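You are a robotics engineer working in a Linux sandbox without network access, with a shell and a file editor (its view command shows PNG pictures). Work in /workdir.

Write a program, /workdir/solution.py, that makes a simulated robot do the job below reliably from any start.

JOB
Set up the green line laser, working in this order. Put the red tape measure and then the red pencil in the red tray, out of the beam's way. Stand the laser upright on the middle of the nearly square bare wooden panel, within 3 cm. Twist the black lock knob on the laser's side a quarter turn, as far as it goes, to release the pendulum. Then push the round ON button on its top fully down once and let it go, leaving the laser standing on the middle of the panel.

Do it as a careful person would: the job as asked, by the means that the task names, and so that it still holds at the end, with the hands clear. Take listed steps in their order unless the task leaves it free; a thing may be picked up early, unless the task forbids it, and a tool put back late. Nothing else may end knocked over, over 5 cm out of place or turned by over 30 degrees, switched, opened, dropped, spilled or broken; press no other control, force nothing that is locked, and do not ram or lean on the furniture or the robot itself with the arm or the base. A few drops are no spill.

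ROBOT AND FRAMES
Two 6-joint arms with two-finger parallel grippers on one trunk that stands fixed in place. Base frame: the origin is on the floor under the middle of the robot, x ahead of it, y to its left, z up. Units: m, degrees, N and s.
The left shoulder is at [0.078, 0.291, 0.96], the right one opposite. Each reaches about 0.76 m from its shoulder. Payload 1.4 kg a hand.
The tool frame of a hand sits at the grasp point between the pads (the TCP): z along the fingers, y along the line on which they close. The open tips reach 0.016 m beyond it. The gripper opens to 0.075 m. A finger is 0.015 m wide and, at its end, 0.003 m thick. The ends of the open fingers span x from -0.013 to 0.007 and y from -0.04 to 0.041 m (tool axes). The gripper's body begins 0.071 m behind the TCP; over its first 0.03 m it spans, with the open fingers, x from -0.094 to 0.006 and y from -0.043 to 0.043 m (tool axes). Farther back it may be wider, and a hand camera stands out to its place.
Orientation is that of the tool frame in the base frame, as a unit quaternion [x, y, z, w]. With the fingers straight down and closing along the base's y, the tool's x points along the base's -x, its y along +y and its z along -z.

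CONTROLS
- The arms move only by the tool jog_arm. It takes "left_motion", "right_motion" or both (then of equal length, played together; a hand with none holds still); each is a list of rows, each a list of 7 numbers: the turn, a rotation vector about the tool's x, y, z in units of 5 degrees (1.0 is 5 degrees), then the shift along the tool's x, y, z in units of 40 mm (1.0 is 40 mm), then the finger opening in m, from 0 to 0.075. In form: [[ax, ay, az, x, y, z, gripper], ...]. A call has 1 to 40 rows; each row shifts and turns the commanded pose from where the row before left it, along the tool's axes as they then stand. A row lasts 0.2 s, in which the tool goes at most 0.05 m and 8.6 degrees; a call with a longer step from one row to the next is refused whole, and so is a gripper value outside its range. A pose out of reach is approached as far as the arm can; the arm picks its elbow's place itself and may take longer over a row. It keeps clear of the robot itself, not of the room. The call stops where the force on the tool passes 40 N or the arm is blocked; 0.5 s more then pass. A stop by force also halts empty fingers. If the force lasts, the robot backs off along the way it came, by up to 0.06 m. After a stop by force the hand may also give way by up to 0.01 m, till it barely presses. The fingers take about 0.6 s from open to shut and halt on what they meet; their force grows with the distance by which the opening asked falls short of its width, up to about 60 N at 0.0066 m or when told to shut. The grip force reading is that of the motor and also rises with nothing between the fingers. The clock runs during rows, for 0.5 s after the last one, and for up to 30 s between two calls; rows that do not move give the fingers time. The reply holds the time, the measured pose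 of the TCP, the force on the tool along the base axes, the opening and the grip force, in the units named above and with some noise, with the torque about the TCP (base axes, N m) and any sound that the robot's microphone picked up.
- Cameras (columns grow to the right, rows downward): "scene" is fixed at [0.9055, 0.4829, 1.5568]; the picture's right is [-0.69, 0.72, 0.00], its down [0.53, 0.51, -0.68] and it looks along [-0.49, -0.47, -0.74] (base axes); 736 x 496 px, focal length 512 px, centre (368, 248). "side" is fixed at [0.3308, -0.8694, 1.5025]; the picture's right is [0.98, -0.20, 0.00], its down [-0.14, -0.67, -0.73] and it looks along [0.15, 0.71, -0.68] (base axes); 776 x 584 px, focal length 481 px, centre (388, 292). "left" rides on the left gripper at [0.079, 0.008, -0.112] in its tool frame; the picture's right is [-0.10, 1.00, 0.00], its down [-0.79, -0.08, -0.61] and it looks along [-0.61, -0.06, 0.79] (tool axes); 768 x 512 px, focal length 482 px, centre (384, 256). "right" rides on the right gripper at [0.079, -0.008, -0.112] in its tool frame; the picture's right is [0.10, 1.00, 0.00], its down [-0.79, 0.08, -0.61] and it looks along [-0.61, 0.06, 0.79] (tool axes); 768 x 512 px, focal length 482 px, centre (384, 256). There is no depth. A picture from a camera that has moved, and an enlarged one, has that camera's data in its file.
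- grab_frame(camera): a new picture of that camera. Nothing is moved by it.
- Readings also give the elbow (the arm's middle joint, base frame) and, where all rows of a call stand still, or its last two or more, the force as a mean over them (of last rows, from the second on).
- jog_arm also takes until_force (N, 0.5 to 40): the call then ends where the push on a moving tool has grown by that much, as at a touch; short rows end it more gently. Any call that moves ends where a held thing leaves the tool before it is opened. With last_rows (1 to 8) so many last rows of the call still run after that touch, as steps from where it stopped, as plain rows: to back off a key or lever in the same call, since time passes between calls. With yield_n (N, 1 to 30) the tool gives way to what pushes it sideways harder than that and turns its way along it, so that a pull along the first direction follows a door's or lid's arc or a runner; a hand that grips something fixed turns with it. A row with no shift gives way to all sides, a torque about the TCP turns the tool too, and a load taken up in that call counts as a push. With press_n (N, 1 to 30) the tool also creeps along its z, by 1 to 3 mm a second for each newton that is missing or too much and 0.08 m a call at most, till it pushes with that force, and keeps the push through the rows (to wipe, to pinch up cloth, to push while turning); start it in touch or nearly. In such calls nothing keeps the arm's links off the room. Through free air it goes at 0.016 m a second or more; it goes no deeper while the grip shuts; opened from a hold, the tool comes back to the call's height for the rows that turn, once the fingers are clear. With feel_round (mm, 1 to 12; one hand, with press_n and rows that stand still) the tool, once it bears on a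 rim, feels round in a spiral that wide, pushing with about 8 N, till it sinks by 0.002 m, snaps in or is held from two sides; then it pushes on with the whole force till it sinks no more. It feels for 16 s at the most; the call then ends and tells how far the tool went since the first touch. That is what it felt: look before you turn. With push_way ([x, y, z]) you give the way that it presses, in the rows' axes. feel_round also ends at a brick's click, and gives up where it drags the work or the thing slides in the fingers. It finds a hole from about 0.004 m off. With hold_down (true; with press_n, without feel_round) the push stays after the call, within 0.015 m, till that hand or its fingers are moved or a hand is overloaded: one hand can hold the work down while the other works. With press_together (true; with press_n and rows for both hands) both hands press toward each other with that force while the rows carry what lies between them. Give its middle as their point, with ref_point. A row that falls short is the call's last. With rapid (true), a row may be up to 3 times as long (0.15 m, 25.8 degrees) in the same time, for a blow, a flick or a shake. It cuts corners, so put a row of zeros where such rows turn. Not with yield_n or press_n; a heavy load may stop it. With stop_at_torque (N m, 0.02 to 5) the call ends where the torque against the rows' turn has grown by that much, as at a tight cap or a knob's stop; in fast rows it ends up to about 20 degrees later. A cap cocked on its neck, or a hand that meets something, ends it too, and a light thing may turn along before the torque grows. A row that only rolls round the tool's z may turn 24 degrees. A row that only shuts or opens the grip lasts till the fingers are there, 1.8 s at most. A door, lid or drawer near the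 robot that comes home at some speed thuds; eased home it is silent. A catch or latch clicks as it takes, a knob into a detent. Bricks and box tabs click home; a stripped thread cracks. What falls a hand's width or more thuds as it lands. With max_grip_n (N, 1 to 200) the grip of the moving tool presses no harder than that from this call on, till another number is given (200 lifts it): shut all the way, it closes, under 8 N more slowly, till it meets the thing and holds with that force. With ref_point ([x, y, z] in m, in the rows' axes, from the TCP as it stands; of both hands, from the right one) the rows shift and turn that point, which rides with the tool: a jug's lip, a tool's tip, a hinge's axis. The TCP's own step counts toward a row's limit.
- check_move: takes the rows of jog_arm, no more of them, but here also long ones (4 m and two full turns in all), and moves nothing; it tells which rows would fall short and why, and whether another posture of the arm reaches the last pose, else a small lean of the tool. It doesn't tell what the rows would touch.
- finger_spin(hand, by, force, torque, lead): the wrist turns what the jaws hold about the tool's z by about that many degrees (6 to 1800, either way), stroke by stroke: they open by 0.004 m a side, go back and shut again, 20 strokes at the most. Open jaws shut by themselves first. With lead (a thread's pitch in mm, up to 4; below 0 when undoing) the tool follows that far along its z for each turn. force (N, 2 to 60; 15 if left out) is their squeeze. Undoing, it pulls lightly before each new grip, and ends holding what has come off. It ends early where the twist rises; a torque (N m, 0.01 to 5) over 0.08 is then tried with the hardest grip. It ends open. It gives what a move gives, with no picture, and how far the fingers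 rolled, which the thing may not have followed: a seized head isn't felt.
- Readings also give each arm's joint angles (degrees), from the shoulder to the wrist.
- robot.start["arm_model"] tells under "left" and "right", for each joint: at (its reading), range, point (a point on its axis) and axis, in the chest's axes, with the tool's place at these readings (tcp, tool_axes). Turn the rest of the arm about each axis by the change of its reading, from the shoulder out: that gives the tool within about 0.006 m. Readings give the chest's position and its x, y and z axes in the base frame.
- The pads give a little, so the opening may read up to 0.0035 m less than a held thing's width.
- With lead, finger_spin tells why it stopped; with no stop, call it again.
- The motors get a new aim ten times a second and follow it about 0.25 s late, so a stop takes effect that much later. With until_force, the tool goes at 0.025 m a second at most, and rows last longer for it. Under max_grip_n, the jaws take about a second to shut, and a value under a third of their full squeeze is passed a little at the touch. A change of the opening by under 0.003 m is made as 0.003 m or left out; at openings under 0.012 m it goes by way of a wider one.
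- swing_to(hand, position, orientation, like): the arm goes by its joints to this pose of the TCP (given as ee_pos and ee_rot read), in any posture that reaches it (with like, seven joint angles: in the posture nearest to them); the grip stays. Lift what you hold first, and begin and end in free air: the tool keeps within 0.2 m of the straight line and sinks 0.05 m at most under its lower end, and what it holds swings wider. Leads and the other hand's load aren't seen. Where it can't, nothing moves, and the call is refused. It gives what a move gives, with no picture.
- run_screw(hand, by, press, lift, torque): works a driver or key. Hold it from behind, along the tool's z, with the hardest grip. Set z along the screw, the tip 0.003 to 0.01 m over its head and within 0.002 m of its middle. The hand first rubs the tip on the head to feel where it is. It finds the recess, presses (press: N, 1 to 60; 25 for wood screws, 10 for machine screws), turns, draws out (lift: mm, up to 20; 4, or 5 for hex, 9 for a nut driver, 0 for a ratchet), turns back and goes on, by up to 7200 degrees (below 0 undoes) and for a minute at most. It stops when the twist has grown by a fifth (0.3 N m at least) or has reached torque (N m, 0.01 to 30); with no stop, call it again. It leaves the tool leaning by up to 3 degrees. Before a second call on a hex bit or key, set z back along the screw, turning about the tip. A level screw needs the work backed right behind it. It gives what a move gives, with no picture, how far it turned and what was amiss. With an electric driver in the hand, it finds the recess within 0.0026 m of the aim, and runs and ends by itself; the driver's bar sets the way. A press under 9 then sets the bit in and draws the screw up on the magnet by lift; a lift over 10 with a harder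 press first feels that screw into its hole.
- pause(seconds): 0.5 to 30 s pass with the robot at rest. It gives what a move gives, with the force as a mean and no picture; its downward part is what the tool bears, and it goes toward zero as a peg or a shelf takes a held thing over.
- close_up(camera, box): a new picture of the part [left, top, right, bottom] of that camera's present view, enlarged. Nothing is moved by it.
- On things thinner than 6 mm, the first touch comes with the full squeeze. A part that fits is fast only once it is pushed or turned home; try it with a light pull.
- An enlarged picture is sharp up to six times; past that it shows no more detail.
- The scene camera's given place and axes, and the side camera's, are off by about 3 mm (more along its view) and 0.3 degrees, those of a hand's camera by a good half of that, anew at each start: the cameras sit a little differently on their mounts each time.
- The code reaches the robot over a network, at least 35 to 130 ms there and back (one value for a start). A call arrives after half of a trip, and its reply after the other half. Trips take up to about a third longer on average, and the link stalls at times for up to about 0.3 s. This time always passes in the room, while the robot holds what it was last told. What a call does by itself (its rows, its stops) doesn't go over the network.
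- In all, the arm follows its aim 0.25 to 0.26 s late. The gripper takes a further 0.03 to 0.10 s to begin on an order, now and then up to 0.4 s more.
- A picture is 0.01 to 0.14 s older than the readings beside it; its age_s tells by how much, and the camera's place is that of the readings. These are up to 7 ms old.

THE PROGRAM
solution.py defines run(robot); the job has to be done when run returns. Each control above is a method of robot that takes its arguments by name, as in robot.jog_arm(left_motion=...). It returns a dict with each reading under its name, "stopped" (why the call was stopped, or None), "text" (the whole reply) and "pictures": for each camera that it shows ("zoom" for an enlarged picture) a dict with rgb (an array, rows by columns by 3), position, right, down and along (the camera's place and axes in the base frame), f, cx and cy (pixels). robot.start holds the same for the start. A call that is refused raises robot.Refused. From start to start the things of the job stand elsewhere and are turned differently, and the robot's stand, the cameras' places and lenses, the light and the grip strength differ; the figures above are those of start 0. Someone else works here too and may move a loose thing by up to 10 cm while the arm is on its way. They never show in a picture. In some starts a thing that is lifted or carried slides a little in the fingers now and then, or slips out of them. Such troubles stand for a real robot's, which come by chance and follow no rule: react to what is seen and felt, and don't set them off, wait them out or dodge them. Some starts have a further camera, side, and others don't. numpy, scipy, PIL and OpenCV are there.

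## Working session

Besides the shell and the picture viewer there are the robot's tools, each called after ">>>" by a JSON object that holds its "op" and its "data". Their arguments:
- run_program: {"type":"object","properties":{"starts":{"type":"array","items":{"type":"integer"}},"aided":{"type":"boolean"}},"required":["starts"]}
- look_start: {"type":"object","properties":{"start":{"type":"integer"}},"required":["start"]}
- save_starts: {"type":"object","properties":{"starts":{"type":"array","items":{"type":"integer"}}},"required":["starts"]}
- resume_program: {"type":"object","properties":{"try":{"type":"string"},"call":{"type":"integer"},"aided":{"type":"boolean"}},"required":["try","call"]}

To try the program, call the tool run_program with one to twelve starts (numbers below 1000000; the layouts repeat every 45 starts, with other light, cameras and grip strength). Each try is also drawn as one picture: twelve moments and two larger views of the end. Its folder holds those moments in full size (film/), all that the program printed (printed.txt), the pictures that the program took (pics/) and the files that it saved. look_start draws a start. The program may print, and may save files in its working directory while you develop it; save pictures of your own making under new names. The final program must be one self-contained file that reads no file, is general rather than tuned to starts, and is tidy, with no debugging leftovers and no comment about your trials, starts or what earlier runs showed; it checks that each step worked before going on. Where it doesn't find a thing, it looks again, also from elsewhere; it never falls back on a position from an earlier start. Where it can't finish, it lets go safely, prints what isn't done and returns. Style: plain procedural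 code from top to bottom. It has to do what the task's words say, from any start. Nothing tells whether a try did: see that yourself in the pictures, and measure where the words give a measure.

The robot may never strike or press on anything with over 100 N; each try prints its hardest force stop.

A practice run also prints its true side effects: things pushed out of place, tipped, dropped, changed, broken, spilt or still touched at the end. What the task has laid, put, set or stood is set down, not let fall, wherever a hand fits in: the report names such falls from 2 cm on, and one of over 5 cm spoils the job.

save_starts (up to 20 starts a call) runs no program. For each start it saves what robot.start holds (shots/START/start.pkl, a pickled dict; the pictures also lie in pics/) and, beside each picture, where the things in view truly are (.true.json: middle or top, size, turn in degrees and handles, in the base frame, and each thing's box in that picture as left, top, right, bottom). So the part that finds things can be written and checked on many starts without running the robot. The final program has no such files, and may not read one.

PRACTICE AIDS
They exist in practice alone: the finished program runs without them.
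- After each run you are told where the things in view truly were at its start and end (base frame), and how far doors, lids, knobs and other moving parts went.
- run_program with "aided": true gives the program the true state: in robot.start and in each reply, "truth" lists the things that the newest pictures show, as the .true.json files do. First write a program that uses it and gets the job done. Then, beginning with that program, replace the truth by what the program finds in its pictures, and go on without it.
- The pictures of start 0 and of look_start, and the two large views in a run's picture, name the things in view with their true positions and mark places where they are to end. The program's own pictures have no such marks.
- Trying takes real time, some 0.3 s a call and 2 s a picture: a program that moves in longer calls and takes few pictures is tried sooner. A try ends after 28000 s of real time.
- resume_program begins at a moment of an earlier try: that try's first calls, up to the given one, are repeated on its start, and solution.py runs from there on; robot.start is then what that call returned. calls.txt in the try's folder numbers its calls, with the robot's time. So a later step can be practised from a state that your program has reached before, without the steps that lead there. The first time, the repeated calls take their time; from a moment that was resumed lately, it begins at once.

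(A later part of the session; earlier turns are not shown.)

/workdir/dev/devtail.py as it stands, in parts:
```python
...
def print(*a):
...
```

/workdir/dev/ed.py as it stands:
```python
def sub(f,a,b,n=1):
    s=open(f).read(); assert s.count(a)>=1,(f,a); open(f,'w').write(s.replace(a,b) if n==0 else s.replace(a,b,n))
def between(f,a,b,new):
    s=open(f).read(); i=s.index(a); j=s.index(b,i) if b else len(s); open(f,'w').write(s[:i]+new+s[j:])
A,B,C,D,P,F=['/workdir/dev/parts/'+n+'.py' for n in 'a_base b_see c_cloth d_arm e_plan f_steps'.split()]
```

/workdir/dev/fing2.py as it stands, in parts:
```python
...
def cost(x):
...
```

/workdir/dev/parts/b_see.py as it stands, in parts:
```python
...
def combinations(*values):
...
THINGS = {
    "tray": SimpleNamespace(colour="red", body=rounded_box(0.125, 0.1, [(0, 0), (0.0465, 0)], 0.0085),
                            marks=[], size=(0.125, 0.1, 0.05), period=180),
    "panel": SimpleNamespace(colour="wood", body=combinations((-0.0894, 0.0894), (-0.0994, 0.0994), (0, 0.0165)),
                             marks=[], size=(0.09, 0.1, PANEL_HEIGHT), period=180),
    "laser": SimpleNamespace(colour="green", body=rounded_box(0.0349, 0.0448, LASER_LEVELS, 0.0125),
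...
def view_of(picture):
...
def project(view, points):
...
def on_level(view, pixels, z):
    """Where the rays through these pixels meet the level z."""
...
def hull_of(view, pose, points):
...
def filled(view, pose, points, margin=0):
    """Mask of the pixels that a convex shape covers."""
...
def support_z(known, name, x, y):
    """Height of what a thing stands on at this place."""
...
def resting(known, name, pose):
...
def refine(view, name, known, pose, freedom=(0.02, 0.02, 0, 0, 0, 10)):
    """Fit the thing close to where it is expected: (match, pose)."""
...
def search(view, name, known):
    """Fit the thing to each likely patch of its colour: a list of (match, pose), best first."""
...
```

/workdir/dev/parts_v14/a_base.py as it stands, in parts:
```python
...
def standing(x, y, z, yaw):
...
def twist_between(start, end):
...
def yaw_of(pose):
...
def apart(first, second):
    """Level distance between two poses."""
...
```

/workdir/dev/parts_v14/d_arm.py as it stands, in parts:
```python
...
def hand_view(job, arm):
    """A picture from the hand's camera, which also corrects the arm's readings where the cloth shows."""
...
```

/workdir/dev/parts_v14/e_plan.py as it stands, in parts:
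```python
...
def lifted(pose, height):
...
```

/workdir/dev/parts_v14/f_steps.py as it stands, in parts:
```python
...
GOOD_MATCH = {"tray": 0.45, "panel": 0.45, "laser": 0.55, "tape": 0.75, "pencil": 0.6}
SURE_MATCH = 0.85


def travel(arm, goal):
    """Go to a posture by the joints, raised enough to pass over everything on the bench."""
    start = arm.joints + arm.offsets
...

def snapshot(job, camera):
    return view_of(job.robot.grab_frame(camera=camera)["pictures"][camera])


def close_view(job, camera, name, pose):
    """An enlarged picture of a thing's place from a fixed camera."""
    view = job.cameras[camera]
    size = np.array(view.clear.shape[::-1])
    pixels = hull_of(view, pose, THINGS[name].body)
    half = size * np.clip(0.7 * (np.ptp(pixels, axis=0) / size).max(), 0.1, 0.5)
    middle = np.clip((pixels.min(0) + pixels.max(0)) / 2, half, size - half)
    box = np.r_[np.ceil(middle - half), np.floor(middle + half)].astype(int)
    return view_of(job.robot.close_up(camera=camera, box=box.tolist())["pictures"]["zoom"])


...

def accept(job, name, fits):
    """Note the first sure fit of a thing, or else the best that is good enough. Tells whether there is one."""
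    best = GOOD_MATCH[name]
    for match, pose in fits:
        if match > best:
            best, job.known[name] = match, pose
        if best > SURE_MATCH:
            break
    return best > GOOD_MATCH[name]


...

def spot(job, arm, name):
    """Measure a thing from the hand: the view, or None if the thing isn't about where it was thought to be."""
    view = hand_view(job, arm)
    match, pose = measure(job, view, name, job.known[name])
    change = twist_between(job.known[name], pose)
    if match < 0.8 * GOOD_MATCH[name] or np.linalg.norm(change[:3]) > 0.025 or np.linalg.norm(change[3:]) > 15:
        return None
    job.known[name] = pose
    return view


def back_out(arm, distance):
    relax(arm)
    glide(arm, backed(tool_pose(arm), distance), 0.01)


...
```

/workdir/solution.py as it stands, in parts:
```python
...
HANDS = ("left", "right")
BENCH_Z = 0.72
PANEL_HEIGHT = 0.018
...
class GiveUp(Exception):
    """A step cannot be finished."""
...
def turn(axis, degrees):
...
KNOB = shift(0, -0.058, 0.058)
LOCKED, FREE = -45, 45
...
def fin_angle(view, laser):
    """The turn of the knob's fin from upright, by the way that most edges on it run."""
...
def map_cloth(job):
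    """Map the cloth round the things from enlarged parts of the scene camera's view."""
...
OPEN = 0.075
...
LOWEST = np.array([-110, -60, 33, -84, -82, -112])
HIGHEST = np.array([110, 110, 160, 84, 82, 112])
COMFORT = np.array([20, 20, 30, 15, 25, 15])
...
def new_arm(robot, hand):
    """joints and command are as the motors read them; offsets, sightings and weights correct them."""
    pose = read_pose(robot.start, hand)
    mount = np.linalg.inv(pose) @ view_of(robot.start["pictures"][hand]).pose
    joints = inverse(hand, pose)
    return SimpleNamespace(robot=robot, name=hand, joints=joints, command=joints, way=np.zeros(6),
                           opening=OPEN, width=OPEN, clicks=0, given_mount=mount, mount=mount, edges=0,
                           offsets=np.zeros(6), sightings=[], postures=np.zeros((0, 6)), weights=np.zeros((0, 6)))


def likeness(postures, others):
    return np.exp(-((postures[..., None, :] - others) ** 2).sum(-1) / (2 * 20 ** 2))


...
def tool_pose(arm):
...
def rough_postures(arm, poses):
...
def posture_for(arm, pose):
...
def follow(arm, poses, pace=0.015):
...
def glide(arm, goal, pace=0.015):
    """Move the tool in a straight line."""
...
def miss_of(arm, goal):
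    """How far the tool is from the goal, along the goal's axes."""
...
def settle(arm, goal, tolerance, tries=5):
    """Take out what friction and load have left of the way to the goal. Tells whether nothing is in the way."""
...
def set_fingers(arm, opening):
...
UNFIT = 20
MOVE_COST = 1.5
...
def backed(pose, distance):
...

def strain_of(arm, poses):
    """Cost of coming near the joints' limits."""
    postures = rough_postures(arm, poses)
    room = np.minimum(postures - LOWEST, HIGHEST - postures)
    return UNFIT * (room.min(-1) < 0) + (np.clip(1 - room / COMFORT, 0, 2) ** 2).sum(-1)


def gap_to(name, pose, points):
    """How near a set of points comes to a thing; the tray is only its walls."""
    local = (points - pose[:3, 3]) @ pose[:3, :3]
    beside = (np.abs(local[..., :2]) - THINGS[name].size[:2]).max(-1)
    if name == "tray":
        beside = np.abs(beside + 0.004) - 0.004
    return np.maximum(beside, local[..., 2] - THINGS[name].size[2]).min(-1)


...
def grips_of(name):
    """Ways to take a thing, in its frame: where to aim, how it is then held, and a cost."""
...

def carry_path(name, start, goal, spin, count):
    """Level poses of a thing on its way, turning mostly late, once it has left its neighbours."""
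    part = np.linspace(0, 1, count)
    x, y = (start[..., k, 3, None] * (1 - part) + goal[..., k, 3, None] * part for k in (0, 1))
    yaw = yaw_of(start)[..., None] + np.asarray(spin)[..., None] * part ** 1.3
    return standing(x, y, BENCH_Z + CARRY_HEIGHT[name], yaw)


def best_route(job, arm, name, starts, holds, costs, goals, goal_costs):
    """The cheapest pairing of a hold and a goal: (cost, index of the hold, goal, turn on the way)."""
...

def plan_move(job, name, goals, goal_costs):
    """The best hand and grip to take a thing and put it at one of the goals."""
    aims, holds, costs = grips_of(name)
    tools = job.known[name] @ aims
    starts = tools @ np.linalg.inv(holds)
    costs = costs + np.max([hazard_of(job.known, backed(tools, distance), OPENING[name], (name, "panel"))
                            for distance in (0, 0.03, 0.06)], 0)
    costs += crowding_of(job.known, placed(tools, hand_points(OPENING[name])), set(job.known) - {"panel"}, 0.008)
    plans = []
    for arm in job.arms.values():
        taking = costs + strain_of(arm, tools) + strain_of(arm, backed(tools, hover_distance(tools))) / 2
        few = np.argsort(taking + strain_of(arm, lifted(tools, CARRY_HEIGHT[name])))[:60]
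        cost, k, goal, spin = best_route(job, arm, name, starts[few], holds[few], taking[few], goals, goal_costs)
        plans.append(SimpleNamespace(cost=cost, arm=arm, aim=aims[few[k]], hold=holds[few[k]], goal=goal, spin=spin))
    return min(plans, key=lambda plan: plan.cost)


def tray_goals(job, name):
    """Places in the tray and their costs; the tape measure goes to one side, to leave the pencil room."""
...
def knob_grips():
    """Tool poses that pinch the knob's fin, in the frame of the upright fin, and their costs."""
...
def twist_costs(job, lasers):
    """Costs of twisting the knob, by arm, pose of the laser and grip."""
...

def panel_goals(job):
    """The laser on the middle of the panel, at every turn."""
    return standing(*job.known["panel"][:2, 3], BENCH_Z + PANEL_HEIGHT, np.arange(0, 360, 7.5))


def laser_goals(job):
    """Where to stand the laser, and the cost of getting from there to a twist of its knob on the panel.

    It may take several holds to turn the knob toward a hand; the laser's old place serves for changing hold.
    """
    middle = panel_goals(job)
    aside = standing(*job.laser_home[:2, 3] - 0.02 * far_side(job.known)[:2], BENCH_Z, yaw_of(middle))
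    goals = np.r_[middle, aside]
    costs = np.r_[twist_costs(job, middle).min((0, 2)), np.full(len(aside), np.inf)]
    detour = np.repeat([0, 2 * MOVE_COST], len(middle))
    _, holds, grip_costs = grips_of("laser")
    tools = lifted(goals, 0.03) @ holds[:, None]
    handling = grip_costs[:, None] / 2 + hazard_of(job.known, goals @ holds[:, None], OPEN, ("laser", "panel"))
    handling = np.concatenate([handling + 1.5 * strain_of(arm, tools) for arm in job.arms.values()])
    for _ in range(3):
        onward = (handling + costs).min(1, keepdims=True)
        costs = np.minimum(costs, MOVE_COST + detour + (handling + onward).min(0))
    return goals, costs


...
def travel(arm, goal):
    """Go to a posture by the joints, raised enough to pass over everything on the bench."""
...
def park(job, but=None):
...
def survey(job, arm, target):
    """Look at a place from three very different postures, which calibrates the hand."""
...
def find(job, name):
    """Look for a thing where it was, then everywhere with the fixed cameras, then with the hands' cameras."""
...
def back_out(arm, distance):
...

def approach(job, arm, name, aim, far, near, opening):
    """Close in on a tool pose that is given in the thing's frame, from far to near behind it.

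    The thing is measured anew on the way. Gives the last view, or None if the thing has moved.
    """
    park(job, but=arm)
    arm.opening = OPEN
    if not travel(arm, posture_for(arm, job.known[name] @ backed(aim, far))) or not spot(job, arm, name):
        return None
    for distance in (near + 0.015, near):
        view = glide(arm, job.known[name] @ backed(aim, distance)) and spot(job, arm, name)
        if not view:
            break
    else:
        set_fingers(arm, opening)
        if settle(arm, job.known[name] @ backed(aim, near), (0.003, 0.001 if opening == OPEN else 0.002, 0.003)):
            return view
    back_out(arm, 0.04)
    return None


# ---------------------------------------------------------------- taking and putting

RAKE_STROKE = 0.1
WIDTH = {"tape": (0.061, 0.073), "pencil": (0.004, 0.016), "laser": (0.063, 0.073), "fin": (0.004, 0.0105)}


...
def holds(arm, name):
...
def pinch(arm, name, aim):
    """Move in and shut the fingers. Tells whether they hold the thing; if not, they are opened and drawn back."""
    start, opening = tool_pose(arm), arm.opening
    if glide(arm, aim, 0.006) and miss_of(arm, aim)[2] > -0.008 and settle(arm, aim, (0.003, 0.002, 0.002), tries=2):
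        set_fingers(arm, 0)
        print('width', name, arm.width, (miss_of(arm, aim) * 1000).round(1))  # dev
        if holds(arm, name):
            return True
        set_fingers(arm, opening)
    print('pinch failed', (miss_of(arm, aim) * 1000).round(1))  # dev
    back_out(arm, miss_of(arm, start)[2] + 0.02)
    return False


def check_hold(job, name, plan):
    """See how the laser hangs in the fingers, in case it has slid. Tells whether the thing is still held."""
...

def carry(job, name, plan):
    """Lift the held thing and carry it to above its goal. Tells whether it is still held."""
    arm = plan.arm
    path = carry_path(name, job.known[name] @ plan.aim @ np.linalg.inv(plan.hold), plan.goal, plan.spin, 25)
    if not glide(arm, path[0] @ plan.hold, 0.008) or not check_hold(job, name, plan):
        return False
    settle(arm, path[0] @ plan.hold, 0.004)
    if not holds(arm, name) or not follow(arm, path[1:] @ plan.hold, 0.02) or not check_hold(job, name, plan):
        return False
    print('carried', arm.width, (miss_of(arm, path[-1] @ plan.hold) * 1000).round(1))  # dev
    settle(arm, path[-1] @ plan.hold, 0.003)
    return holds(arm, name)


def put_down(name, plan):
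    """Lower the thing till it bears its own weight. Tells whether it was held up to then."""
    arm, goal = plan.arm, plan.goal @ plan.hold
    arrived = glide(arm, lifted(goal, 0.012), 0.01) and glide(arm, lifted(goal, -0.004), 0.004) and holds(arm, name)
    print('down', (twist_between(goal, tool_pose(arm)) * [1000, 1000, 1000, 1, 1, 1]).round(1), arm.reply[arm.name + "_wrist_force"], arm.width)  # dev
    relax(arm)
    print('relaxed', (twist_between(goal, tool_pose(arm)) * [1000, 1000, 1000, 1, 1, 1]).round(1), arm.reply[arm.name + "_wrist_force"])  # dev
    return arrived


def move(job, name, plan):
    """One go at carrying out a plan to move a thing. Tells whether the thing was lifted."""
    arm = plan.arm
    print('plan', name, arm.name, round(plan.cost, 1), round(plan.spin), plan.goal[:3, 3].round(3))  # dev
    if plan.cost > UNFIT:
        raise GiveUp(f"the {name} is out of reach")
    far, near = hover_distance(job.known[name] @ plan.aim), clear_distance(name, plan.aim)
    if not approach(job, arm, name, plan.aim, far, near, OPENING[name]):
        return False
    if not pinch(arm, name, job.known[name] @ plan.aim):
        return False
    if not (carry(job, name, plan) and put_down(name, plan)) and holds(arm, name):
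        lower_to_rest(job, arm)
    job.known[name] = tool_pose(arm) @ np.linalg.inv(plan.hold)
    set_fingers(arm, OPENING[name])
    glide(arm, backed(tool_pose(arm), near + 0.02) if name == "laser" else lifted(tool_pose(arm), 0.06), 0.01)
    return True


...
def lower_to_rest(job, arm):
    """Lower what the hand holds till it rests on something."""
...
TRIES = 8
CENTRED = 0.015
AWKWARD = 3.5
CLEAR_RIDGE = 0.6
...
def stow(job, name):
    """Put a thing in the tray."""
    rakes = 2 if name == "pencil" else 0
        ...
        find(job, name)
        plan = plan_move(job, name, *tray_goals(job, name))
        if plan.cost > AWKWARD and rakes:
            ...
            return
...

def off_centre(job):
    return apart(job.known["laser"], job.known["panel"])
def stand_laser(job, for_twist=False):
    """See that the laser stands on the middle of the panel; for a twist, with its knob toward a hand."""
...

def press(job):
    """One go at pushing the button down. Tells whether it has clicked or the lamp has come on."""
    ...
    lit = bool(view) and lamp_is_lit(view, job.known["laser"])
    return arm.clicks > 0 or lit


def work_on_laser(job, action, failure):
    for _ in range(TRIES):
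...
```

```bash
cd /workdir/dev && export OMP_NUM_THREADS=1; python - <<'E'
from ed import *
# ---- fixed cameras
between(F,'def snapshot','def accept','''def fixed_view(job, camera, picture):
    view = view_of(picture)
    view.pose[:3, 3] += job.camera_shifts[camera]
    view.clear = ~filled(view, np.eye(4), SHOULDER_PLATE)
    return view


def snapshot(job, camera):
    return fixed_view(job, camera, job.robot.grab_frame(camera=camera)["pictures"][camera])


def close_view(job, camera, name, pose):
    """An enlarged picture of a thing's place from a fixed camera."""
    view = view_of(job.robot.start["pictures"][camera])
    size = np.array(view.clear.shape[::-1])
    pixels = hull_of(view, pose, THINGS[name].body)
    half = size * np.clip(0.7 * (np.ptp(pixels, axis=0) / size).max(), 0.1, 0.5)
    middle = np.clip((pixels.min(0) + pixels.max(0)) / 2, half, size - half)
    box = np.r_[np.ceil(middle - half), np.floor(middle + half)].astype(int)
    return fixed_view(job, camera, job.robot.close_up(camera=camera, box=box.tolist())["pictures"]["zoom"])


def measure(job, view, name, pose):
    """Fit a thing that rests near this pose: (match, pose).

    Its height is left free, as the camera's distance is uncertain; it is then moved along the ray onto its support.
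    """
    before = pose  # dev
    match, pose = refine(view, name, job.known, resting(job.known, name, pose),
                         (0.02, 0.02, HEIGHT_SPREAD[name], 0, 0, 10))
    height = pose[2, 3]  # dev
    if name != "laser":
        middle, z = THINGS[name].body[:, 2].mean(), support_z(job.known, name, *pose[:2, 3])
        x, y, _ = on_level(view, project(view, lifted(pose, middle)[:3, 3]), z + middle)
        pose = standing(x, y, z, yaw_of(pose))
    print('confirm', name, 'f%.0f' % view.f, round(match, 2), (twist_between(before, pose) * [1000, 1000, 1000, 1, 1, 1]).round(1)[[0, 1, 2, 5]], pose[:2, 3].round(4), round(height, 4), yaw_of(pose).round(1))  # dev
    return match, pose


def align_side_camera(job):
    """Shift the side camera so that it sees the things where the scene camera does."""
    views = [snapshot(job, camera) for camera in job.camera_shifts]
    gaps = []
    for name, pose in job.known.items():
        (scene_match, scene), (side_match, side) = (measure(job, view, name, pose) for view in views)
        if min(scene_match, side_match) > GOOD_MATCH[name]:
            gaps.append(np.r_[(scene - side)[:2, 3], 0])
    print('align', np.round(np.array(gaps) * 1000).tolist())  # dev
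    if gaps:
        job.camera_shifts["side"] = np.median(gaps, 0)


''')
sub(F,'''SURE_MATCH = 0.85
''','''SURE_MATCH = 0.85
FAIR_MATCH = 0.4
HEIGHT_SPREAD = {"tray": 0.004, "panel": 0.004, "laser": 0.001, "tape": 0.002, "pencil": 0}
SHOULDER_PLATE = combinations((-0.09, 0.17), (-0.44, 0.44), (0.8, 0.865))
''')
sub(F,'job.cameras','job.camera_shifts',0)
between(F,'def spot','def back_out','''def has_moved(job, name):
    """Look at the tray or the panel again, with the arms where they are, and note if it has been moved."""
    last = job.known[name]
    fits = [measure(job, close_view(job, "scene", name, last), name, last)]
    if fits[0][0] < SURE_MATCH:
        fits += [measure(job, close_view(job, camera, name, pose), name, pose) for camera in job.camera_shifts
                 for _, pose in search(snapshot(job, camera), name, job.known)[:1] if 0.012 < apart(pose, last) < 0.15]
    match, pose = max(fits, key=first_of)
    if match < GOOD_MATCH[name] or apart(pose, last) < 0.012:
        return False
    print('MOVED', name)  # dev
    job.known[name] = pose
    return True


def spot(job, arm, name):
    """Measure a thing from the hand: the view, or None if the thing isn't about where it was thought to be."""
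    view = hand_view(job, arm)
    match, pose = measure(job, view, name, job.known[name])
    if match < FAIR_MATCH:
        return None
    change = twist_between(job.known[name], pose)
    job.known[name] = pose
    return view if np.linalg.norm(change[:3]) < 0.025 and np.linalg.norm(change[3:]) < 15 else None


''')
E
grep -n "job.cameras\|camera_shifts" parts/*.py
```

```text
parts/f_steps.py:42:    view.pose[:3, 3] += job.camera_shifts[camera]
parts/f_steps.py:81:    views = [snapshot(job, camera) for camera in job.camera_shifts]
parts/f_steps.py:89:        job.camera_shifts["side"] = np.median(gaps, 0)
parts/f_steps.py:105:    return accept(job, name, (measure(job, close_view(job, camera, name, pose), name, pose) for camera in job.camera_shifts
parts/f_steps.py:129:        fits += [measure(job, close_view(job, camera, name, pose), name, pose) for camera in job.camera_shifts
parts/f_steps.py:314:    views = [hand_view(job, arm)] + [close_view(job, camera, "tray", tray) for camera in job.camera_shifts]
```

```bash
cd /workdir/dev && export OMP_NUM_THREADS=1; python - <<'E'
from ed import *
sub(F,'job.camera_shifts','job.cameras',0)
# ---- remember failures
sub(D,'''offsets=np.zeros(6), sightings=[], postures=np.zeros((0, 6)), weights=np.zeros((0, 6)))''',
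'''offsets=np.zeros(6), sightings=[], postures=np.zeros((0, 6)), weights=np.zeros((0, 6)),
                           failures=np.zeros((0, 6)))''')
sub(D,'''def likeness(postures, others):
    return np.exp(-((postures[..., None, :] - others) ** 2).sum(-1) / (2 * 20 ** 2))''','''def likeness(postures, others, width=20):
    return np.exp(-((postures[..., None, :] - others) ** 2).sum(-1) / (2 * width ** 2))''')
between(P,'def strain_of','def gap_to','''def strain_of(arm, poses):
    """Cost of coming near the joints' limits, or near a posture in which the hand has failed before."""
    postures = rough_postures(arm, poses)
    room = np.minimum(postures - LOWEST, HIGHEST - postures)
    return (UNFIT * (room.min(-1) < 0) + (np.clip(1 - room / COMFORT, 0, 2) ** 2).sum(-1)
            + 0.5 * likeness(postures, arm.failures, 12).sum(-1))


def note_failure(arm, pose):
    print('failure noted')  # dev
    arm.failures = np.r_[arm.failures, [rough_postures(arm, pose)]]


''')
between(F,'def approach','# ---------------------------------------------------------------- taking','''def approach(job, arm, name, aim, far, near, opening):
    """Close in on a tool pose that is given in the thing's frame, from far to near behind it.

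    The thing is measured anew on the way. Gives the last view, or None if it has moved or the way is blocked.
    """
    park(job, but=arm)
    arm.opening = OPEN
    planned = job.known[name] @ aim
    if travel(arm, posture_for(arm, backed(planned, far))) and spot(job, arm, name):
        view = glide(arm, job.known[name] @ backed(aim, near + 0.015)) and spot(job, arm, name)
        view = view and glide(arm, job.known[name] @ backed(aim, near)) and spot(job, arm, name)
        if view:
            set_fingers(arm, opening)
            if settle(arm, job.known[name] @ backed(aim, near), (0.003, 0.001 if opening == OPEN else 0.002, 0.003)):
                return view
        back_out(arm, 0.04)
    note_failure(arm, planned)
    return None


''')
sub(F,'''    back_out(arm, miss_of(arm, start)[2] + 0.02)
    return False''','''    back_out(arm, miss_of(arm, start)[2] + 0.02)
    note_failure(arm, aim)
    return False''')
# ---- goals are worked out on demand
sub(P,'''def plan_move(job, name, goals, goal_costs):
    """The best hand and grip to take a thing and put it at one of the goals."""
''','''def plan_move(job, name, goals_for):
    """The best hand and grip to take a thing and put it at one of the goals that goals_for gives."""
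    goals = goals_for(job, name)
''')
sub(P,'''taking[few], goals, goal_costs)
        plans.append(SimpleNamespace(cost=cost, arm=arm, aim=aims[few[k]], hold=holds[few[k]], goal=goal, spin=spin))
''','''taking[few], *goals)
        plans.append(SimpleNamespace(cost=cost, arm=arm, aim=aims[few[k]], hold=holds[few[k]], goal=goal, spin=spin,
                                     goals_for=goals_for))
''')
sub(P,'''def panel_goals(job):
    """The laser on the middle of the panel, at every turn."""
    return standing(*job.known["panel"][:2, 3], BENCH_Z + PANEL_HEIGHT, np.arange(0, 360, 7.5))


def laser_goals(job):''','''def panel_goals(job, name):
    """The middle of the panel, at every turn and at no cost."""
    yaws = np.arange(0, 360, 7.5)
    return standing(*job.known["panel"][:2, 3], BENCH_Z + PANEL_HEIGHT, yaws), np.zeros(len(yaws))


def twist_goals(job, name):''')
sub(P,'''    middle = panel_goals(job)
''','''    middle, _ = panel_goals(job, name)
''')
sub(P,'''    _, holds, grip_costs = grips_of("laser")''','''    _, holds, grip_costs = grips_of(name)''')
sub(P,'''OPEN, ("laser", "panel"))''','''OPEN, (name, "panel"))''')
between(F,'def carry','def put_down','''def carry(job, name, plan):
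    """Lift the held thing and carry it to above its goal. Tells whether it is still held."""
    arm = plan.arm
    start = job.known[name] @ plan.aim @ np.linalg.inv(plan.hold)
    path = carry_path(name, start, plan.goal, plan.spin, 25)
    if not glide(arm, path[0] @ plan.hold, 0.008) or not check_hold(job, name, plan):
        return False
    settle(arm, path[0] @ plan.hold, 0.004)
    for _ in range(3):
        if not holds(arm, name) or not follow(arm, path[1:] @ plan.hold, 0.02):
            return False
        if not holds(arm, name) or not has_moved(job, DESTINATION[name]):
            break
        _, _, plan.goal, plan.spin = best_route(job, arm, name, path[-1:], plan.hold[None], np.zeros(1),
                                                *plan.goals_for(job, name))
        path = carry_path(name, path[-1], plan.goal, plan.spin, 25)
    if not check_hold(job, name, plan):
        return False
    print('carried', arm.width, (miss_of(arm, path[-1] @ plan.hold) * 1000).round(1))  # dev
    settle(arm, path[-1] @ plan.hold, 0.003)
    return holds(arm, name)


''')
sub(F,'RAKE_STROKE = 0.1\n','RAKE_STROKE = 0.1\nDESTINATION = {"tape": "tray", "pencil": "tray", "laser": "panel"}\n')
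sub(F,'lower_to_rest(job, arm)','lower_to_rest(arm)',0)
sub(F,'plan_move(job, name, *tray_goals(job, name))','plan_move(job, name, tray_goals)')
between(F,'def off_centre','def press','''def stand_laser(job, tolerance, for_twist=False):
    """See that the laser stands on the middle of the panel; for a twist, with its knob toward a hand."""
    for _ in range(TRIES):
        park(job)
        find(job, "panel")
        find(job, "laser")
        centred = apart(job.known["laser"], job.known["panel"]) < tolerance
        print('off centre', apart(job.known["laser"], job.known["panel"]).round(4))  # dev
        if centred and not for_twist:
            return
        plan = plan_move(job, "laser", twist_goals if for_twist else panel_goals)
        if centred and twist_costs(job, job.known["laser"][None]).min() < min(plan.cost + MOVE_COST, UNFIT):
            return
        move(job, "laser", plan)
    raise GiveUp("the laser could not be stood on the middle of the panel")


def twist(job):
    """One go at twisting the knob to its stop. Tells whether it is seen there."""
    costs = twist_costs(job, job.known["laser"][None])[:, 0]
    hand, choice = np.unravel_index(costs.argmin(), costs.shape)
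    arm, grip = job.arms[HANDS[hand]], knob_grips()[0][choice]
    print('twist', arm.name, choice, costs.min())  # dev
    view = approach(job, arm, "laser", KNOB @ turn("y", LOCKED) @ grip, 0.065, 0.022, 0.026)
    if not view:
        return False
    knob, angle = job.known["laser"] @ KNOB, np.clip(fin_angle(view, job.known["laser"]), LOCKED, FREE)
    print('fin', angle)  # dev
    if angle > LOCKED + 5:
        follow(arm, backed(knob @ turn("y", np.linspace(LOCKED, angle, 20)) @ grip, 0.022))
    path = knob @ turn("y", np.linspace(angle, FREE + 6, 20)) @ grip
    if not pinch(arm, "fin", path[0]):
        return False
    follow(arm, path[1:], 0.012)
    print('turned', (twist_between(path[-1], tool_pose(arm)) * [1000, 1000, 1000, 1, 1, 1]).round(1), arm.width, arm.reply[arm.name + "_wrist_force"], arm.reply[arm.name + "_moment"])  # dev
    set_fingers(arm, 0.03)
    back_out(arm, 0.045)
    set_fingers(arm, OPEN)
    view = spot(job, arm, "laser")
    print('fin', view and fin_angle(view, job.known["laser"]))  # dev
    if view and abs(fin_angle(view, job.known["laser"]) - FREE) < 5:
        return True
    note_failure(arm, path[-1])
    return False


''')
sub(F,'''    return arm.clicks > 0 or lit
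''','''    if arm.clicks or lit:
        return True
    note_failure(arm, touch)
    return False
''')
between(F,'def work_on_laser',None,'''def free_pendulum(job):
    for _ in range(TRIES):
        if twist(job):
            return
        stand_laser(job, NEARLY_CENTRED, for_twist=True)
    raise GiveUp("the knob could not be twisted")


def switch_on(job):
    for _ in range(TRIES):
        stand_laser(job, NEARLY_CENTRED)
        if press(job):
            return
    raise GiveUp("the button could not be pushed")


def get_bearings(job):
    """Find the things, and bring the cameras and the hands to agree on where they are."""
    for name in THINGS:
        find(job, name)
    if "side" in job.cameras:
        align_side_camera(job)
    job.laser_home = job.known["laser"]
    map_cloth(job)
    survey(job, job.arms["left"], (job.known["laser"] + job.known["panel"])[:3, 3] / 2)
    survey(job, job.arms["right"], job.known["tape"][:3, 3])


def let_go(job):
    """Set down whatever a hand still holds, and take both hands away."""
    for arm in job.arms.values():
        if arm.opening == 0 and arm.width > WIDTH["pencil"][0]:
            lower_to_rest(arm)
            set_fingers(arm, min(arm.width + 0.02, OPEN))
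            back_out(arm, 0.06)
    park(job)


def run(robot):
    job = SimpleNamespace(robot=robot, known={}, cloth=None, arms={hand: new_arm(robot, hand) for hand in HANDS},
                          cameras={camera: np.zeros(3) for camera in ("scene", "side")
                                   if camera in robot.start["pictures"]})
    to_do = ["tape measure in the tray", "pencil in the tray", "laser on the panel", "knob twisted",
             "button pushed", "laser left on the middle of the panel"]
    try:
        get_bearings(job)
        stow(job, "tape")
        to_do.pop(0)
        stow(job, "pencil")
        to_do.pop(0)
        stand_laser(job, CENTRED, for_twist=True)
        to_do.pop(0)
        free_pendulum(job)
        to_do.pop(0)
        switch_on(job)
        to_do.pop(0)
        stand_laser(job, NEARLY_CENTRED)
    except (GiveUp, robot.Refused) as trouble:
        print(f"Stopped, as {trouble}. Not done: {', '.join(to_do)}.")  # say
        let_go(job)
''')
sub(F,'CENTRED = 0.015\n','CENTRED, NEARLY_CENTRED = 0.015, 0.022\n')
E
sed -i 's/| grep -v .  # dev\$. > /| grep -v "  # dev$" | sed "s|  # say$||" > /' build.sh; cat > build.sh <<'E'
#!/bin/bash
cd /workdir/dev
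if [ "$1" = final ]; then cat parts/*.py | grep -v '  # dev$' | sed 's/  # say$//' > ../solution.py; else cat parts/*.py devtail.py | sed 's/^\( *\)print(\(.*\))  # say$/\1_b.print(\2)/' > ../solution.py; fi
python -m py_compile ../solution.py && wc -l ../solution.py
E
./build.sh; python -m pyflakes ../solution.py 2>&1 | head; cat an.py
```

```text
1465 ../solution.py
python3.13: No module named pyflakes
import sys,glob,re,numpy as np
G={"tray": 0.55, "panel": 0.55, "laser": 0.62, "tape": 0.85, "pencil": 0.75}
def nums(s): return np.array([float(x) for x in re.findall(r'-?\d+\.?\d*(?:e-?\d+)?',s)])
for d in sorted(sum([glob.glob('/workdir/runs/%03d_*'%int(k)) if k.isdigit() else glob.glob('/workdir/runs/%03d_start%s'%(int(k.split('_')[0]),k.split('_')[1])) for k in sys.argv[1:]],[])):
    print('==',d[14:]); brief=[]
    for l in open(d+'/dev.txt'):
        l=l.rstrip(); w=l.split(); k=w[1] if len(w)>1 else ''; v=nums(l[l.rfind('[',0,l.find(']',6)+1):l.find(']',6)]) if l.count('[')>1 else None; show=False
        if not l.startswith('['): show=True
        elif k=='confirm': show=float(w[4])<G[w[2]] or np.linalg.norm(v[:2])>12 and w[2]!='pencil' or np.linalg.norm(v[:2])>20
        elif k=='miss': show=int(w[0][1:-1])>41 and (np.linalg.norm(v[:3])>5 or np.abs(v[3:]).max()>1.2)
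        elif k=='hold': show=np.linalg.norm(v[:3])>4 or float(w[2])<.5
        elif k=='down': show=np.linalg.norm(v[:3])>8
        elif k=='width': show=np.linalg.norm(v[:3])>4 or float(w[3])<.004
        elif k=='plan': brief.append(w[2][:2]+w[3][0]+w[4])
        elif k in('twist','press'): brief.append(k[:2]+w[2][0]+'%.1f'%float(w[-1]))
        elif k=='fin': brief.append(w[2])
        elif k=='ridge': brief.append('r%.2f'%float(w[2]))
        elif k=='lamp': brief.append('L%.1f'%(float(w[2])/float(w[3])))
        elif k=='off': brief.append('c%.0f'%(float(w[3])*1000))
        elif k=='pushed': brief.append('p%s/%.1f'%(w[2][0],v[2]))
        elif k=='turned': show=np.linalg.norm(v[:3])>7 or np.abs(v[3:]).max()>2.5
        elif k in('located','mount','settle','carried','relaxed'): pass
        elif k=='HEARD': show=w[2:]!=['click']
        else: show=True
        if show: print('  ',re.sub(r' +',' ',l)[:150])
    print('  ',*brief)
```

>>> {"op": "run_program", "data": {"starts": [96,99,117,135,136,137,145,146]}}

```text
start 96: the program ran to its end; ended at 237 s after 173 calls; force stops 0; side effects: none; picture: runs/015_start96/film.png
truly, at the start (base frame, m): tape measure middle [0.658, -0.255, 0.737], turned 8.0 degrees; coffee pod tray middle [0.535, -0.474, 0.745], turned -85.0 degrees; carpenter's pencil middle [0.45, -0.133, 0.724], turned 100.0 degrees; line laser middle [0.549, 0.278, 0.77], turned -176.0 degrees; bare wood panel middle [0.578, -0.01, 0.729], turned -1.0 degrees; laser pendulum lock middle [0.545, 0.332, 0.778], turned to 0.0 degrees (shut 0.0, open 90.0); line laser power button middle [0.55, 0.263, 0.822], slid to -0.0 (shut 0.0, open 0.004)
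truly, at the end (base frame, m): tape measure middle [0.501, -0.439, 0.741], turned 17.0 degrees; coffee pod tray middle [0.535, -0.474, 0.745], turned -85.0 degrees; carpenter's pencil middle [0.542, -0.489, 0.728], turned 50.0 degrees; line laser middle [0.58, -0.011, 0.788], turned -121.0 degrees; bare wood panel middle [0.578, -0.01, 0.729], turned -1.0 degrees; laser pendulum lock middle [0.534, 0.017, 0.796], turned to 90.0 degrees (shut 0.0, open 90.0); line laser power button middle [0.593, -0.019, 0.84], slid to -0.0 (shut 0.0, open 0.004)
truly, parts that move: laser pendulum lock turns from 0 (shut) to 90 (open) degrees: 0 at the start, 0 to 90 on the way, 90 at the end; line laser power button slides from 0 (shut) to 4 (open) mm: -0 at the start, -0 to 4 on the way, -0 at the end; cordless orbital sander switch turns from 0 (shut) to 50 (open) degrees: -0 at the start, -0 to -0 on the way, -0 at the end; cordless orbital sander dust fan turns from 0 (shut) to 360 (open) degrees: 0 at the start, 0 to 0 on the way, 0 at the end; battery pack test button slides from 0 (shut) to 4 (open) mm: -0 at the start, -0 to -0 on the way, -0 at the end; battery pack release latch turns from 0 (shut) to 14 (open) degrees: -0 at the start, -0 to -0 on the way, -0 at the end; drywall screw slides from 0 (shut) to 21 (open) mm: 0 at the start, 0 to 21 on the way, 0 at the end; cordless drill driver trigger slides from 0 (shut) to 8 (open) mm: -0 at the start, -0 to -0 on the way, -0 at the end

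start 99: the program ran to its end; ended at 357 s after 250 calls; force stops 0; side effects: none; picture: runs/015_start99/film.png
truly, at the start (base frame, m): tape measure middle [0.414, -0.284, 0.737], turned 72.0 degrees; coffee pod tray middle [0.468, -0.53, 0.745], turned -82.0 degrees; carpenter's pencil middle [0.535, -0.265, 0.724], turned 54.0 degrees; line laser middle [0.53, 0.275, 0.77], turned 132.0 degrees; bare wood panel middle [0.538, -0.054, 0.729], turned -6.0 degrees; laser pendulum lock middle [0.57, 0.311, 0.778], turned to 0.0 degrees (shut 0.0, open 90.0); line laser power button middle [0.519, 0.265, 0.822], slid to -0.0 (shut 0.0, open 0.004); cordless orbital sander switch middle [0.69, 0.11, 0.786], turned to -0.0 degrees (shut 0.0, open 50.0)
truly, at the end (base frame, m): tape measure middle [0.444, -0.568, 0.741], turned 83.0 degrees; coffee pod tray middle [0.467, -0.53, 0.745], turned -82.0 degrees; carpenter's pencil middle [0.504, -0.532, 0.728], turned -82.0 degrees; line laser middle [0.535, -0.055, 0.788], turned -118.0 degrees; bare wood panel middle [0.538, -0.054, 0.729], turned -6.0 degrees; laser pendulum lock middle [0.487, -0.029, 0.796], turned to 90.0 degrees (shut 0.0, open 90.0); line laser power button middle [0.548, -0.062, 0.84], slid to -0.0 (shut 0.0, open 0.004)
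truly, parts that move: laser pendulum lock turns from 0 (shut) to 90 (open) degrees: 0 at the start, 0 to 90 on the way, 90 at the end; line laser power button slides from 0 (shut) to 4 (open) mm: -0 at the start, -0 to 4 on the way, -0 at the end; cordless orbital sander switch turns from 0 (shut) to 50 (open) degrees: -0 at the start, -0 to -0 on the way, -0 at the end; cordless orbital sander dust fan turns from 0 (shut) to 360 (open) degrees: 0 at the start, 0 to 0 on the way, 0 at the end; drywall screw slides from 0 (shut) to 21 (open) mm: 0 at the start, 0 to 21 on the way, 21 at the end; battery pack test button slides from 0 (shut) to 4 (open) mm: -0 at the start, -0 to -0 on the way, -0 at the end; battery pack release latch turns from 0 (shut) to 14 (open) degrees: -0 at the start, -0 to -0 on the way, -0 at the end; cordless drill driver trigger slides from 0 (shut) to 8 (open) mm: -0 at the start, -0 to -0 on the way, -0 at the end

start 117: the program ran to its end; ended at 108 s after 102 calls; force stops 0; side effects: none; picture: runs/015_start117/film.png
truly, at the start (base frame, m): tape measure middle [0.184, -0.464, 0.737], turned 78.0 degrees; coffee pod tray middle [0.03, -0.629, 0.745], turned 146.0 degrees; carpenter's pencil middle [0.245, -0.422, 0.724], turned 131.0 degrees; line laser middle [0.427, -0.12, 0.77], turned -22.0 degrees; bare wood panel middle [0.292, -0.303, 0.729], turned 45.0 degrees; laser pendulum lock middle [0.407, -0.171, 0.778], turned to 0.0 degrees (shut 0.0, open 90.0); line laser power button middle [0.433, -0.106, 0.822], slid to -0.0 (shut 0.0, open 0.004); drywall screw middle [0.435, -0.52, 0.78], slid to 0.0 (shut 0.0, open 0.021); drywall screw middle [0.378, -0.576, 0.78], slid to 0.0 (shut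 0.0, open 0.021); drywall screw middle [0.322, -0.633, 0.78], slid to 0.0 (shut 0.0, open 0.021); cordless orbital sander switch middle [0.566, -0.34, 0.786], turned to -0.0 degrees (shut 0.0, open 50.0); plasterboard screw sample middle [0.41, -0.608, 0.748], turned -135.0 degrees; drywall screw middle [0.499, -0.583, 0.759], slid to 0.021 (shut 0.0, open 0.021); battery pack test button middle [0.632, -0.448, 0.816], slid to -0.0 (shut 0.0, open 0.004); cordless orbital sander middle [0.623, -0.397, 0.779], turned -135.0 degrees; cordless orbital sander dust fan middle [0.601, -0.375, 0.742], turned to 0.0 degrees (shut 0.0, open 360.0)
truly, at the end (base frame, m): tape measure middle [0.088, -0.621, 0.741], turned 27.0 degrees; coffee pod tray middle [0.03, -0.629, 0.745], turned 146.0 degrees; carpenter's pencil middle [0.245, -0.422, 0.724], turned 131.0 degrees; line laser middle [0.427, -0.12, 0.77], turned -22.0 degrees; bare wood panel middle [0.365, -0.369, 0.729], turned 47.0 degrees; laser pendulum lock middle [0.407, -0.171, 0.778], turned to 0.0 degrees (shut 0.0, open 90.0); line laser power button middle [0.433, -0.106, 0.822], slid to -0.0 (shut 0.0, open 0.004); drywall screw middle [0.378, -0.576, 0.78], slid to 0.0 (shut 0.0, open 0.021); drywall screw middle [0.435, -0.52, 0.78], slid to 0.0 (shut 0.0, open 0.021); drywall screw middle [0.322, -0.633, 0.78], slid to 0.0 (shut 0.0, open 0.021); plasterboard screw sample middle [0.41, -0.608, 0.748], turned -135.0 degrees; battery pack release latch middle [0.229, -0.693, 0.75], turned to -0.0 degrees (shut 0.0, open 14.0); battery pack middle [0.196, -0.733, 0.75], turned -135.0 degrees; cordless orbital sander switch middle [0.566, -0.34, 0.786], turned to -0.0 degrees (shut 0.0, open 50.0); cordless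 orbital sander dust fan middle [0.601, -0.375, 0.742], turned to 0.0 degrees (shut 0.0, open 360.0); cordless orbital sander middle [0.623, -0.397, 0.779], turned -135.0 degrees
truly, parts that move: laser pendulum lock turns from 0 (shut) to 90 (open) degrees: 0 at the start, 0 to 0 on the way, 0 at the end; line laser power button slides from 0 (shut) to 4 (open) mm: -0 at the start, -0 to -0 on the way, -0 at the end; drywall screw slides from 0 (shut) to 21 (open) mm: 0 at the start, 0 to 21 on the way, 0 at the end; cordless orbital sander switch turns from 0 (shut) to 50 (open) degrees: -0 at the start, -0 to -0 on the way, -0 at the end; battery pack test button slides from 0 (shut) to 4 (open) mm: -0 at the start, -0 to -0 on the way, -0 at the end; cordless orbital sander dust fan turns from 0 (shut) to 360 (open) degrees: 0 at the start, 0 to 0 on the way, 0 at the end; battery pack release latch turns from 0 (shut) to 14 (open) degrees: -0 at the start, -0 to -0 on the way, -0 at the end; cordless drill driver trigger slides from 0 (shut) to 8 (open) mm: -0 at the start, -0 to -0 on the way, -0 at the end
Stopped, as the pencil could not be put in the tray. Not done: pencil in the tray, laser on the panel, knob twisted, button pushed, laser left on the middle of the panel.

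start 135: the program ran to its end; ended at 277 s after 207 calls; force stops 0; side effects: none; picture: runs/015_start135/film.png
truly, at the start (base frame, m): tape measure middle [0.527, -0.222, 0.737], turned 4.0 degrees; coffee pod tray middle [0.531, -0.45, 0.745], turned 104.0 degrees; carpenter's pencil middle [0.518, -0.14, 0.724], turned -180.0 degrees; line laser middle [0.559, 0.309, 0.77], turned 58.0 degrees; bare wood panel middle [0.533, 0.065, 0.729], turned -90.0 degrees; laser pendulum lock middle [0.605, 0.28, 0.778], turned to 0.0 degrees (shut 0.0, open 90.0); line laser power button middle [0.546, 0.317, 0.822], slid to -0.0 (shut 0.0, open 0.004); cordless orbital sander switch middle [0.69, 0.16, 0.786], turned to -0.0 degrees (shut 0.0, open 50.0)
truly, at the end (base frame, m): tape measure middle [0.514, -0.498, 0.741], turned 1.0 degrees; coffee pod tray middle [0.531, -0.451, 0.745], turned 105.0 degrees; carpenter's pencil middle [0.518, -0.425, 0.728], turned 149.0 degrees; line laser middle [0.534, 0.069, 0.788], turned -67.0 degrees; bare wood panel middle [0.533, 0.065, 0.729], turned -90.0 degrees; laser pendulum lock middle [0.484, 0.049, 0.796], turned to 90.0 degrees (shut 0.0, open 90.0); line laser power button middle [0.548, 0.075, 0.84], slid to -0.0 (shut 0.0, open 0.004)
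truly, parts that move: laser pendulum lock turns from 0 (shut) to 90 (open) degrees: 0 at the start, 0 to 90 on the way, 90 at the end; line laser power button slides from 0 (shut) to 4 (open) mm: -0 at the start, -0 to 4 on the way, -0 at the end; cordless orbital sander switch turns from 0 (shut) to 50 (open) degrees: -0 at the start, -0 to -0 on the way, -0 at the end; cordless orbital sander dust fan turns from 0 (shut) to 360 (open) degrees: 0 at the start, 0 to 0 on the way, 0 at the end; drywall screw slides from 0 (shut) to 21 (open) mm: 0 at the start, 0 to 21 on the way, 0 at the end; battery pack test button slides from 0 (shut) to 4 (open) mm: -0 at the start, -0 to -0 on the way, -0 at the end; battery pack release latch turns from 0 (shut) to 14 (open) degrees: -0 at the start, -0 to -0 on the way, -0 at the end; cordless drill driver trigger slides from 0 (shut) to 8 (open) mm: -0 at the start, -0 to -0 on the way, -0 at the end

start 136: the program ran to its end; ended at 257 s after 174 calls; force stops 0; side effects: none; picture: runs/015_start136/film.png
truly, at the start (base frame, m): tape measure middle [0.543, -0.268, 0.737], turned 102.0 degrees; coffee pod tray middle [0.459, -0.46, 0.745], turned -88.0 degrees; carpenter's pencil middle [0.435, -0.076, 0.724], turned -169.0 degrees; line laser middle [0.527, 0.297, 0.77], turned 104.0 degrees; bare wood panel middle [0.49, 0.06, 0.729], turned 180.0 degrees; laser pendulum lock middle [0.58, 0.31, 0.778], turned to 0.0 degrees (shut 0.0, open 90.0); line laser power button middle [0.513, 0.293, 0.822], slid to -0.0 (shut 0.0, open 0.004); cordless orbital sander switch middle [0.64, 0.21, 0.786], turned to -0.0 degrees (shut 0.0, open 50.0); battery pack test button middle [0.634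, -0.36, 0.738], slid to -0.0 (shut 0.0, open 0.004); cordless orbital sander dust fan middle [0.69, 0.21, 0.742], turned to 0.0 degrees (shut 0.0, open 360.0); cordless orbital sander middle [0.721, 0.21, 0.779], turned -90.0 degrees
truly, at the end (base frame, m): tape measure middle [0.432, -0.498, 0.741], turned 156.0 degrees; coffee pod tray middle [0.459, -0.46, 0.745], turned -88.0 degrees; carpenter's pencil middle [0.502, -0.442, 0.728], turned 107.0 degrees; line laser middle [0.49, 0.065, 0.788], turned -41.0 degrees; bare wood panel middle [0.49, 0.06, 0.729], turned 180.0 degrees; laser pendulum lock middle [0.454, 0.024, 0.796], turned to 90.0 degrees (shut 0.0, open 90.0); line laser power button middle [0.499, 0.076, 0.84], slid to -0.0 (shut 0.0, open 0.004)
truly, parts that move: laser pendulum lock turns from 0 (shut) to 90 (open) degrees: 0 at the start, 0 to 90 on the way, 90 at the end; line laser power button slides from 0 (shut) to 4 (open) mm: -0 at the start, -0 to 4 on the way, -0 at the end; cordless orbital sander switch turns from 0 (shut) to 50 (open) degrees: -0 at the start, -0 to -0 on the way, -0 at the end; battery pack test button slides from 0 (shut) to 4 (open) mm: -0 at the start, -0 to -0 on the way, -0 at the end; cordless orbital sander dust fan turns from 0 (shut) to 360 (open) degrees: 0 at the start, 0 to 0 on the way, 0 at the end; drywall screw slides from 0 (shut) to 21 (open) mm: 0 at the start, 0 to 21 on the way, 0 at the end; battery pack release latch turns from 0 (shut) to 14 (open) degrees: -0 at the start, -0 to -0 on the way, -0 at the end; cordless drill driver trigger slides from 0 (shut) to 8 (open) mm: -0 at the start, -0 to -0 on the way, -0 at the end

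start 137: the program ran to its end; ended at 278 s after 199 calls; force stops 0; side effects: none; picture: runs/015_start137/film.png
truly, at the start (base frame, m): tape measure middle [0.432, -0.211, 0.737], turned 146.0 degrees; coffee pod tray middle [0.538, -0.427, 0.745], turned 180.0 degrees; carpenter's pencil middle [0.528, -0.108, 0.724], turned -166.0 degrees; line laser middle [0.592, 0.297, 0.77], turned -20.0 degrees; bare wood panel middle [0.503, 0.056, 0.729], turned 164.0 degrees; laser pendulum lock middle [0.574, 0.246, 0.778], turned to 0.0 degrees (shut 0.0, open 90.0); line laser power button middle [0.597, 0.311, 0.822], slid to -0.0 (shut 0.0, open 0.004)
truly, at the end (base frame, m): tape measure middle [0.596, -0.449, 0.741], turned 166.0 degrees; coffee pod tray middle [0.54, -0.431, 0.745], turned -180.0 degrees; carpenter's pencil middle [0.524, -0.399, 0.728], turned -165.0 degrees; line laser middle [0.592, 0.298, 0.77], turned -20.0 degrees; bare wood panel middle [0.503, 0.056, 0.729], turned 164.0 degrees; laser pendulum lock middle [0.574, 0.247, 0.778], turned to 0.0 degrees (shut 0.0, open 90.0); line laser power button middle [0.597, 0.312, 0.822], slid to -0.0 (shut 0.0, open 0.004)
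truly, parts that move: laser pendulum lock turns from 0 (shut) to 90 (open) degrees: 0 at the start, 0 to 0 on the way, 0 at the end; line laser power button slides from 0 (shut) to 4 (open) mm: -0 at the start, -0 to -0 on the way, -0 at the end; cordless orbital sander switch turns from 0 (shut) to 50 (open) degrees: -0 at the start, -0 to -0 on the way, -0 at the end; cordless orbital sander dust fan turns from 0 (shut) to 360 (open) degrees: 0 at the start, 0 to 0 on the way, 0 at the end; drywall screw slides from 0 (shut) to 21 (open) mm: 0 at the start, 0 to 21 on the way, 0 at the end; battery pack test button slides from 0 (shut) to 4 (open) mm: -0 at the start, -0 to -0 on the way, -0 at the end; battery pack release latch turns from 0 (shut) to 14 (open) degrees: -0 at the start, -0 to -0 on the way, -0 at the end; cordless drill driver trigger slides from 0 (shut) to 8 (open) mm: -0 at the start, -0 to -0 on the way, -0 at the end
Stopped, as the laser could not be stood on the middle of the panel. Not done: laser on the panel, knob twisted, button pushed, laser left on the middle of the panel.

start 145: the program ran to its end; ended at 239 s after 171 calls; force stops 0; side effects: none; picture: runs/015_start145/film.png
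truly, at the start (base frame, m): tape measure middle [0.474, -0.269, 0.737], turned 41.0 degrees; coffee pod tray middle [0.555, -0.568, 0.745], turned -33.0 degrees; carpenter's pencil middle [0.529, -0.196, 0.724], turned 3.0 degrees; line laser middle [0.614, 0.215, 0.77], turned -99.0 degrees; bare wood panel middle [0.537, 0.012, 0.729], turned 5.0 degrees; laser pendulum lock middle [0.561, 0.224, 0.778], turned to 0.0 degrees (shut 0.0, open 90.0); line laser power button middle [0.629, 0.212, 0.822], slid to -0.0 (shut 0.0, open 0.004)
truly, at the end (base frame, m): tape measure middle [0.545, -0.521, 0.741], turned 12.0 degrees; coffee pod tray middle [0.555, -0.569, 0.745], turned -33.0 degrees; carpenter's pencil middle [0.55, -0.601, 0.728], turned -18.0 degrees; line laser middle [0.535, 0.019, 0.788], turned -120.0 degrees; bare wood panel middle [0.537, 0.012, 0.729], turned 5.0 degrees; laser pendulum lock middle [0.488, 0.046, 0.796], turned to 90.0 degrees (shut 0.0, open 90.0); line laser power button middle [0.548, 0.011, 0.84], slid to -0.0 (shut 0.0, open 0.004)
truly, parts that move: laser pendulum lock turns from 0 (shut) to 90 (open) degrees: 0 at the start, 0 to 90 on the way, 90 at the end; line laser power button slides from 0 (shut) to 4 (open) mm: -0 at the start, -0 to 4 on the way, -0 at the end; cordless orbital sander switch turns from 0 (shut) to 50 (open) degrees: -0 at the start, -0 to -0 on the way, -0 at the end; cordless orbital sander dust fan turns from 0 (shut) to 360 (open) degrees: 0 at the start, 0 to 0 on the way, 0 at the end; battery pack test button slides from 0 (shut) to 4 (open) mm: -0 at the start, -0 to -0 on the way, -0 at the end; battery pack release latch turns from 0 (shut) to 14 (open) degrees: -0 at the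 start, -0 to -0 on the way, -0 at the end; drywall screw slides from 0 (shut) to 21 (open) mm: 0 at the start, 0 to 21 on the way, 21 at the end; cordless drill driver trigger slides from 0 (shut) to 8 (open) mm: -0 at the start, -0 to -0 on the way, -0 at the end

start 146: the program ran to its end; ended at 282 s after 205 calls; force stops 0; side effects: none; picture: runs/015_start146/film.png
truly, at the start (base frame, m): tape measure middle [0.412, -0.172, 0.737], turned 80.0 degrees; coffee pod tray middle [0.498, -0.41, 0.745], turned -27.0 degrees; carpenter's pencil middle [0.507, -0.085, 0.724], turned 175.0 degrees; line laser middle [0.466, 0.388, 0.77], turned 176.0 degrees; bare wood panel middle [0.499, 0.078, 0.729], turned 81.0 degrees; laser pendulum lock middle [0.47, 0.442, 0.778], turned to 0.0 degrees (shut 0.0, open 90.0); line laser power button middle [0.465, 0.373, 0.822], slid to -0.0 (shut 0.0, open 0.004)
truly, at the end (base frame, m): tape measure middle [0.549, -0.397, 0.741], turned 107.0 degrees; coffee pod tray middle [0.498, -0.41, 0.745], turned -27.0 degrees; carpenter's pencil middle [0.472, -0.435, 0.728], turned 152.0 degrees; line laser middle [0.5, 0.079, 0.788], turned -111.0 degrees; bare wood panel middle [0.499, 0.078, 0.729], turned 81.0 degrees; laser pendulum lock middle [0.45, 0.098, 0.796], turned to 90.0 degrees (shut 0.0, open 90.0); line laser power button middle [0.514, 0.074, 0.84], slid to -0.0 (shut 0.0, open 0.004)
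truly, parts that move: laser pendulum lock turns from 0 (shut) to 90 (open) degrees: 0 at the start, 0 to 90 on the way, 90 at the end; line laser power button slides from 0 (shut) to 4 (open) mm: -0 at the start, -0 to 4 on the way, -0 at the end; cordless orbital sander switch turns from 0 (shut) to 50 (open) degrees: -0 at the start, -0 to -0 on the way, -0 at the end; cordless orbital sander dust fan turns from 0 (shut) to 360 (open) degrees: 0 at the start, 0 to 0 on the way, 0 at the end; battery pack test button slides from 0 (shut) to 4 (open) mm: -0 at the start, -0 to -0 on the way, -0 at the end; battery pack release latch turns from 0 (shut) to 14 (open) degrees: -0 at the start, -0 to -0 on the way, -0 at the end; drywall screw slides from 0 (shut) to 21 (open) mm: 0 at the start, 0 to 21 on the way, 0 at the end; cordless drill driver trigger slides from 0 (shut) to 8 (open) mm: -0 at the start, -0 to -0 on the way, -0 at the end
```

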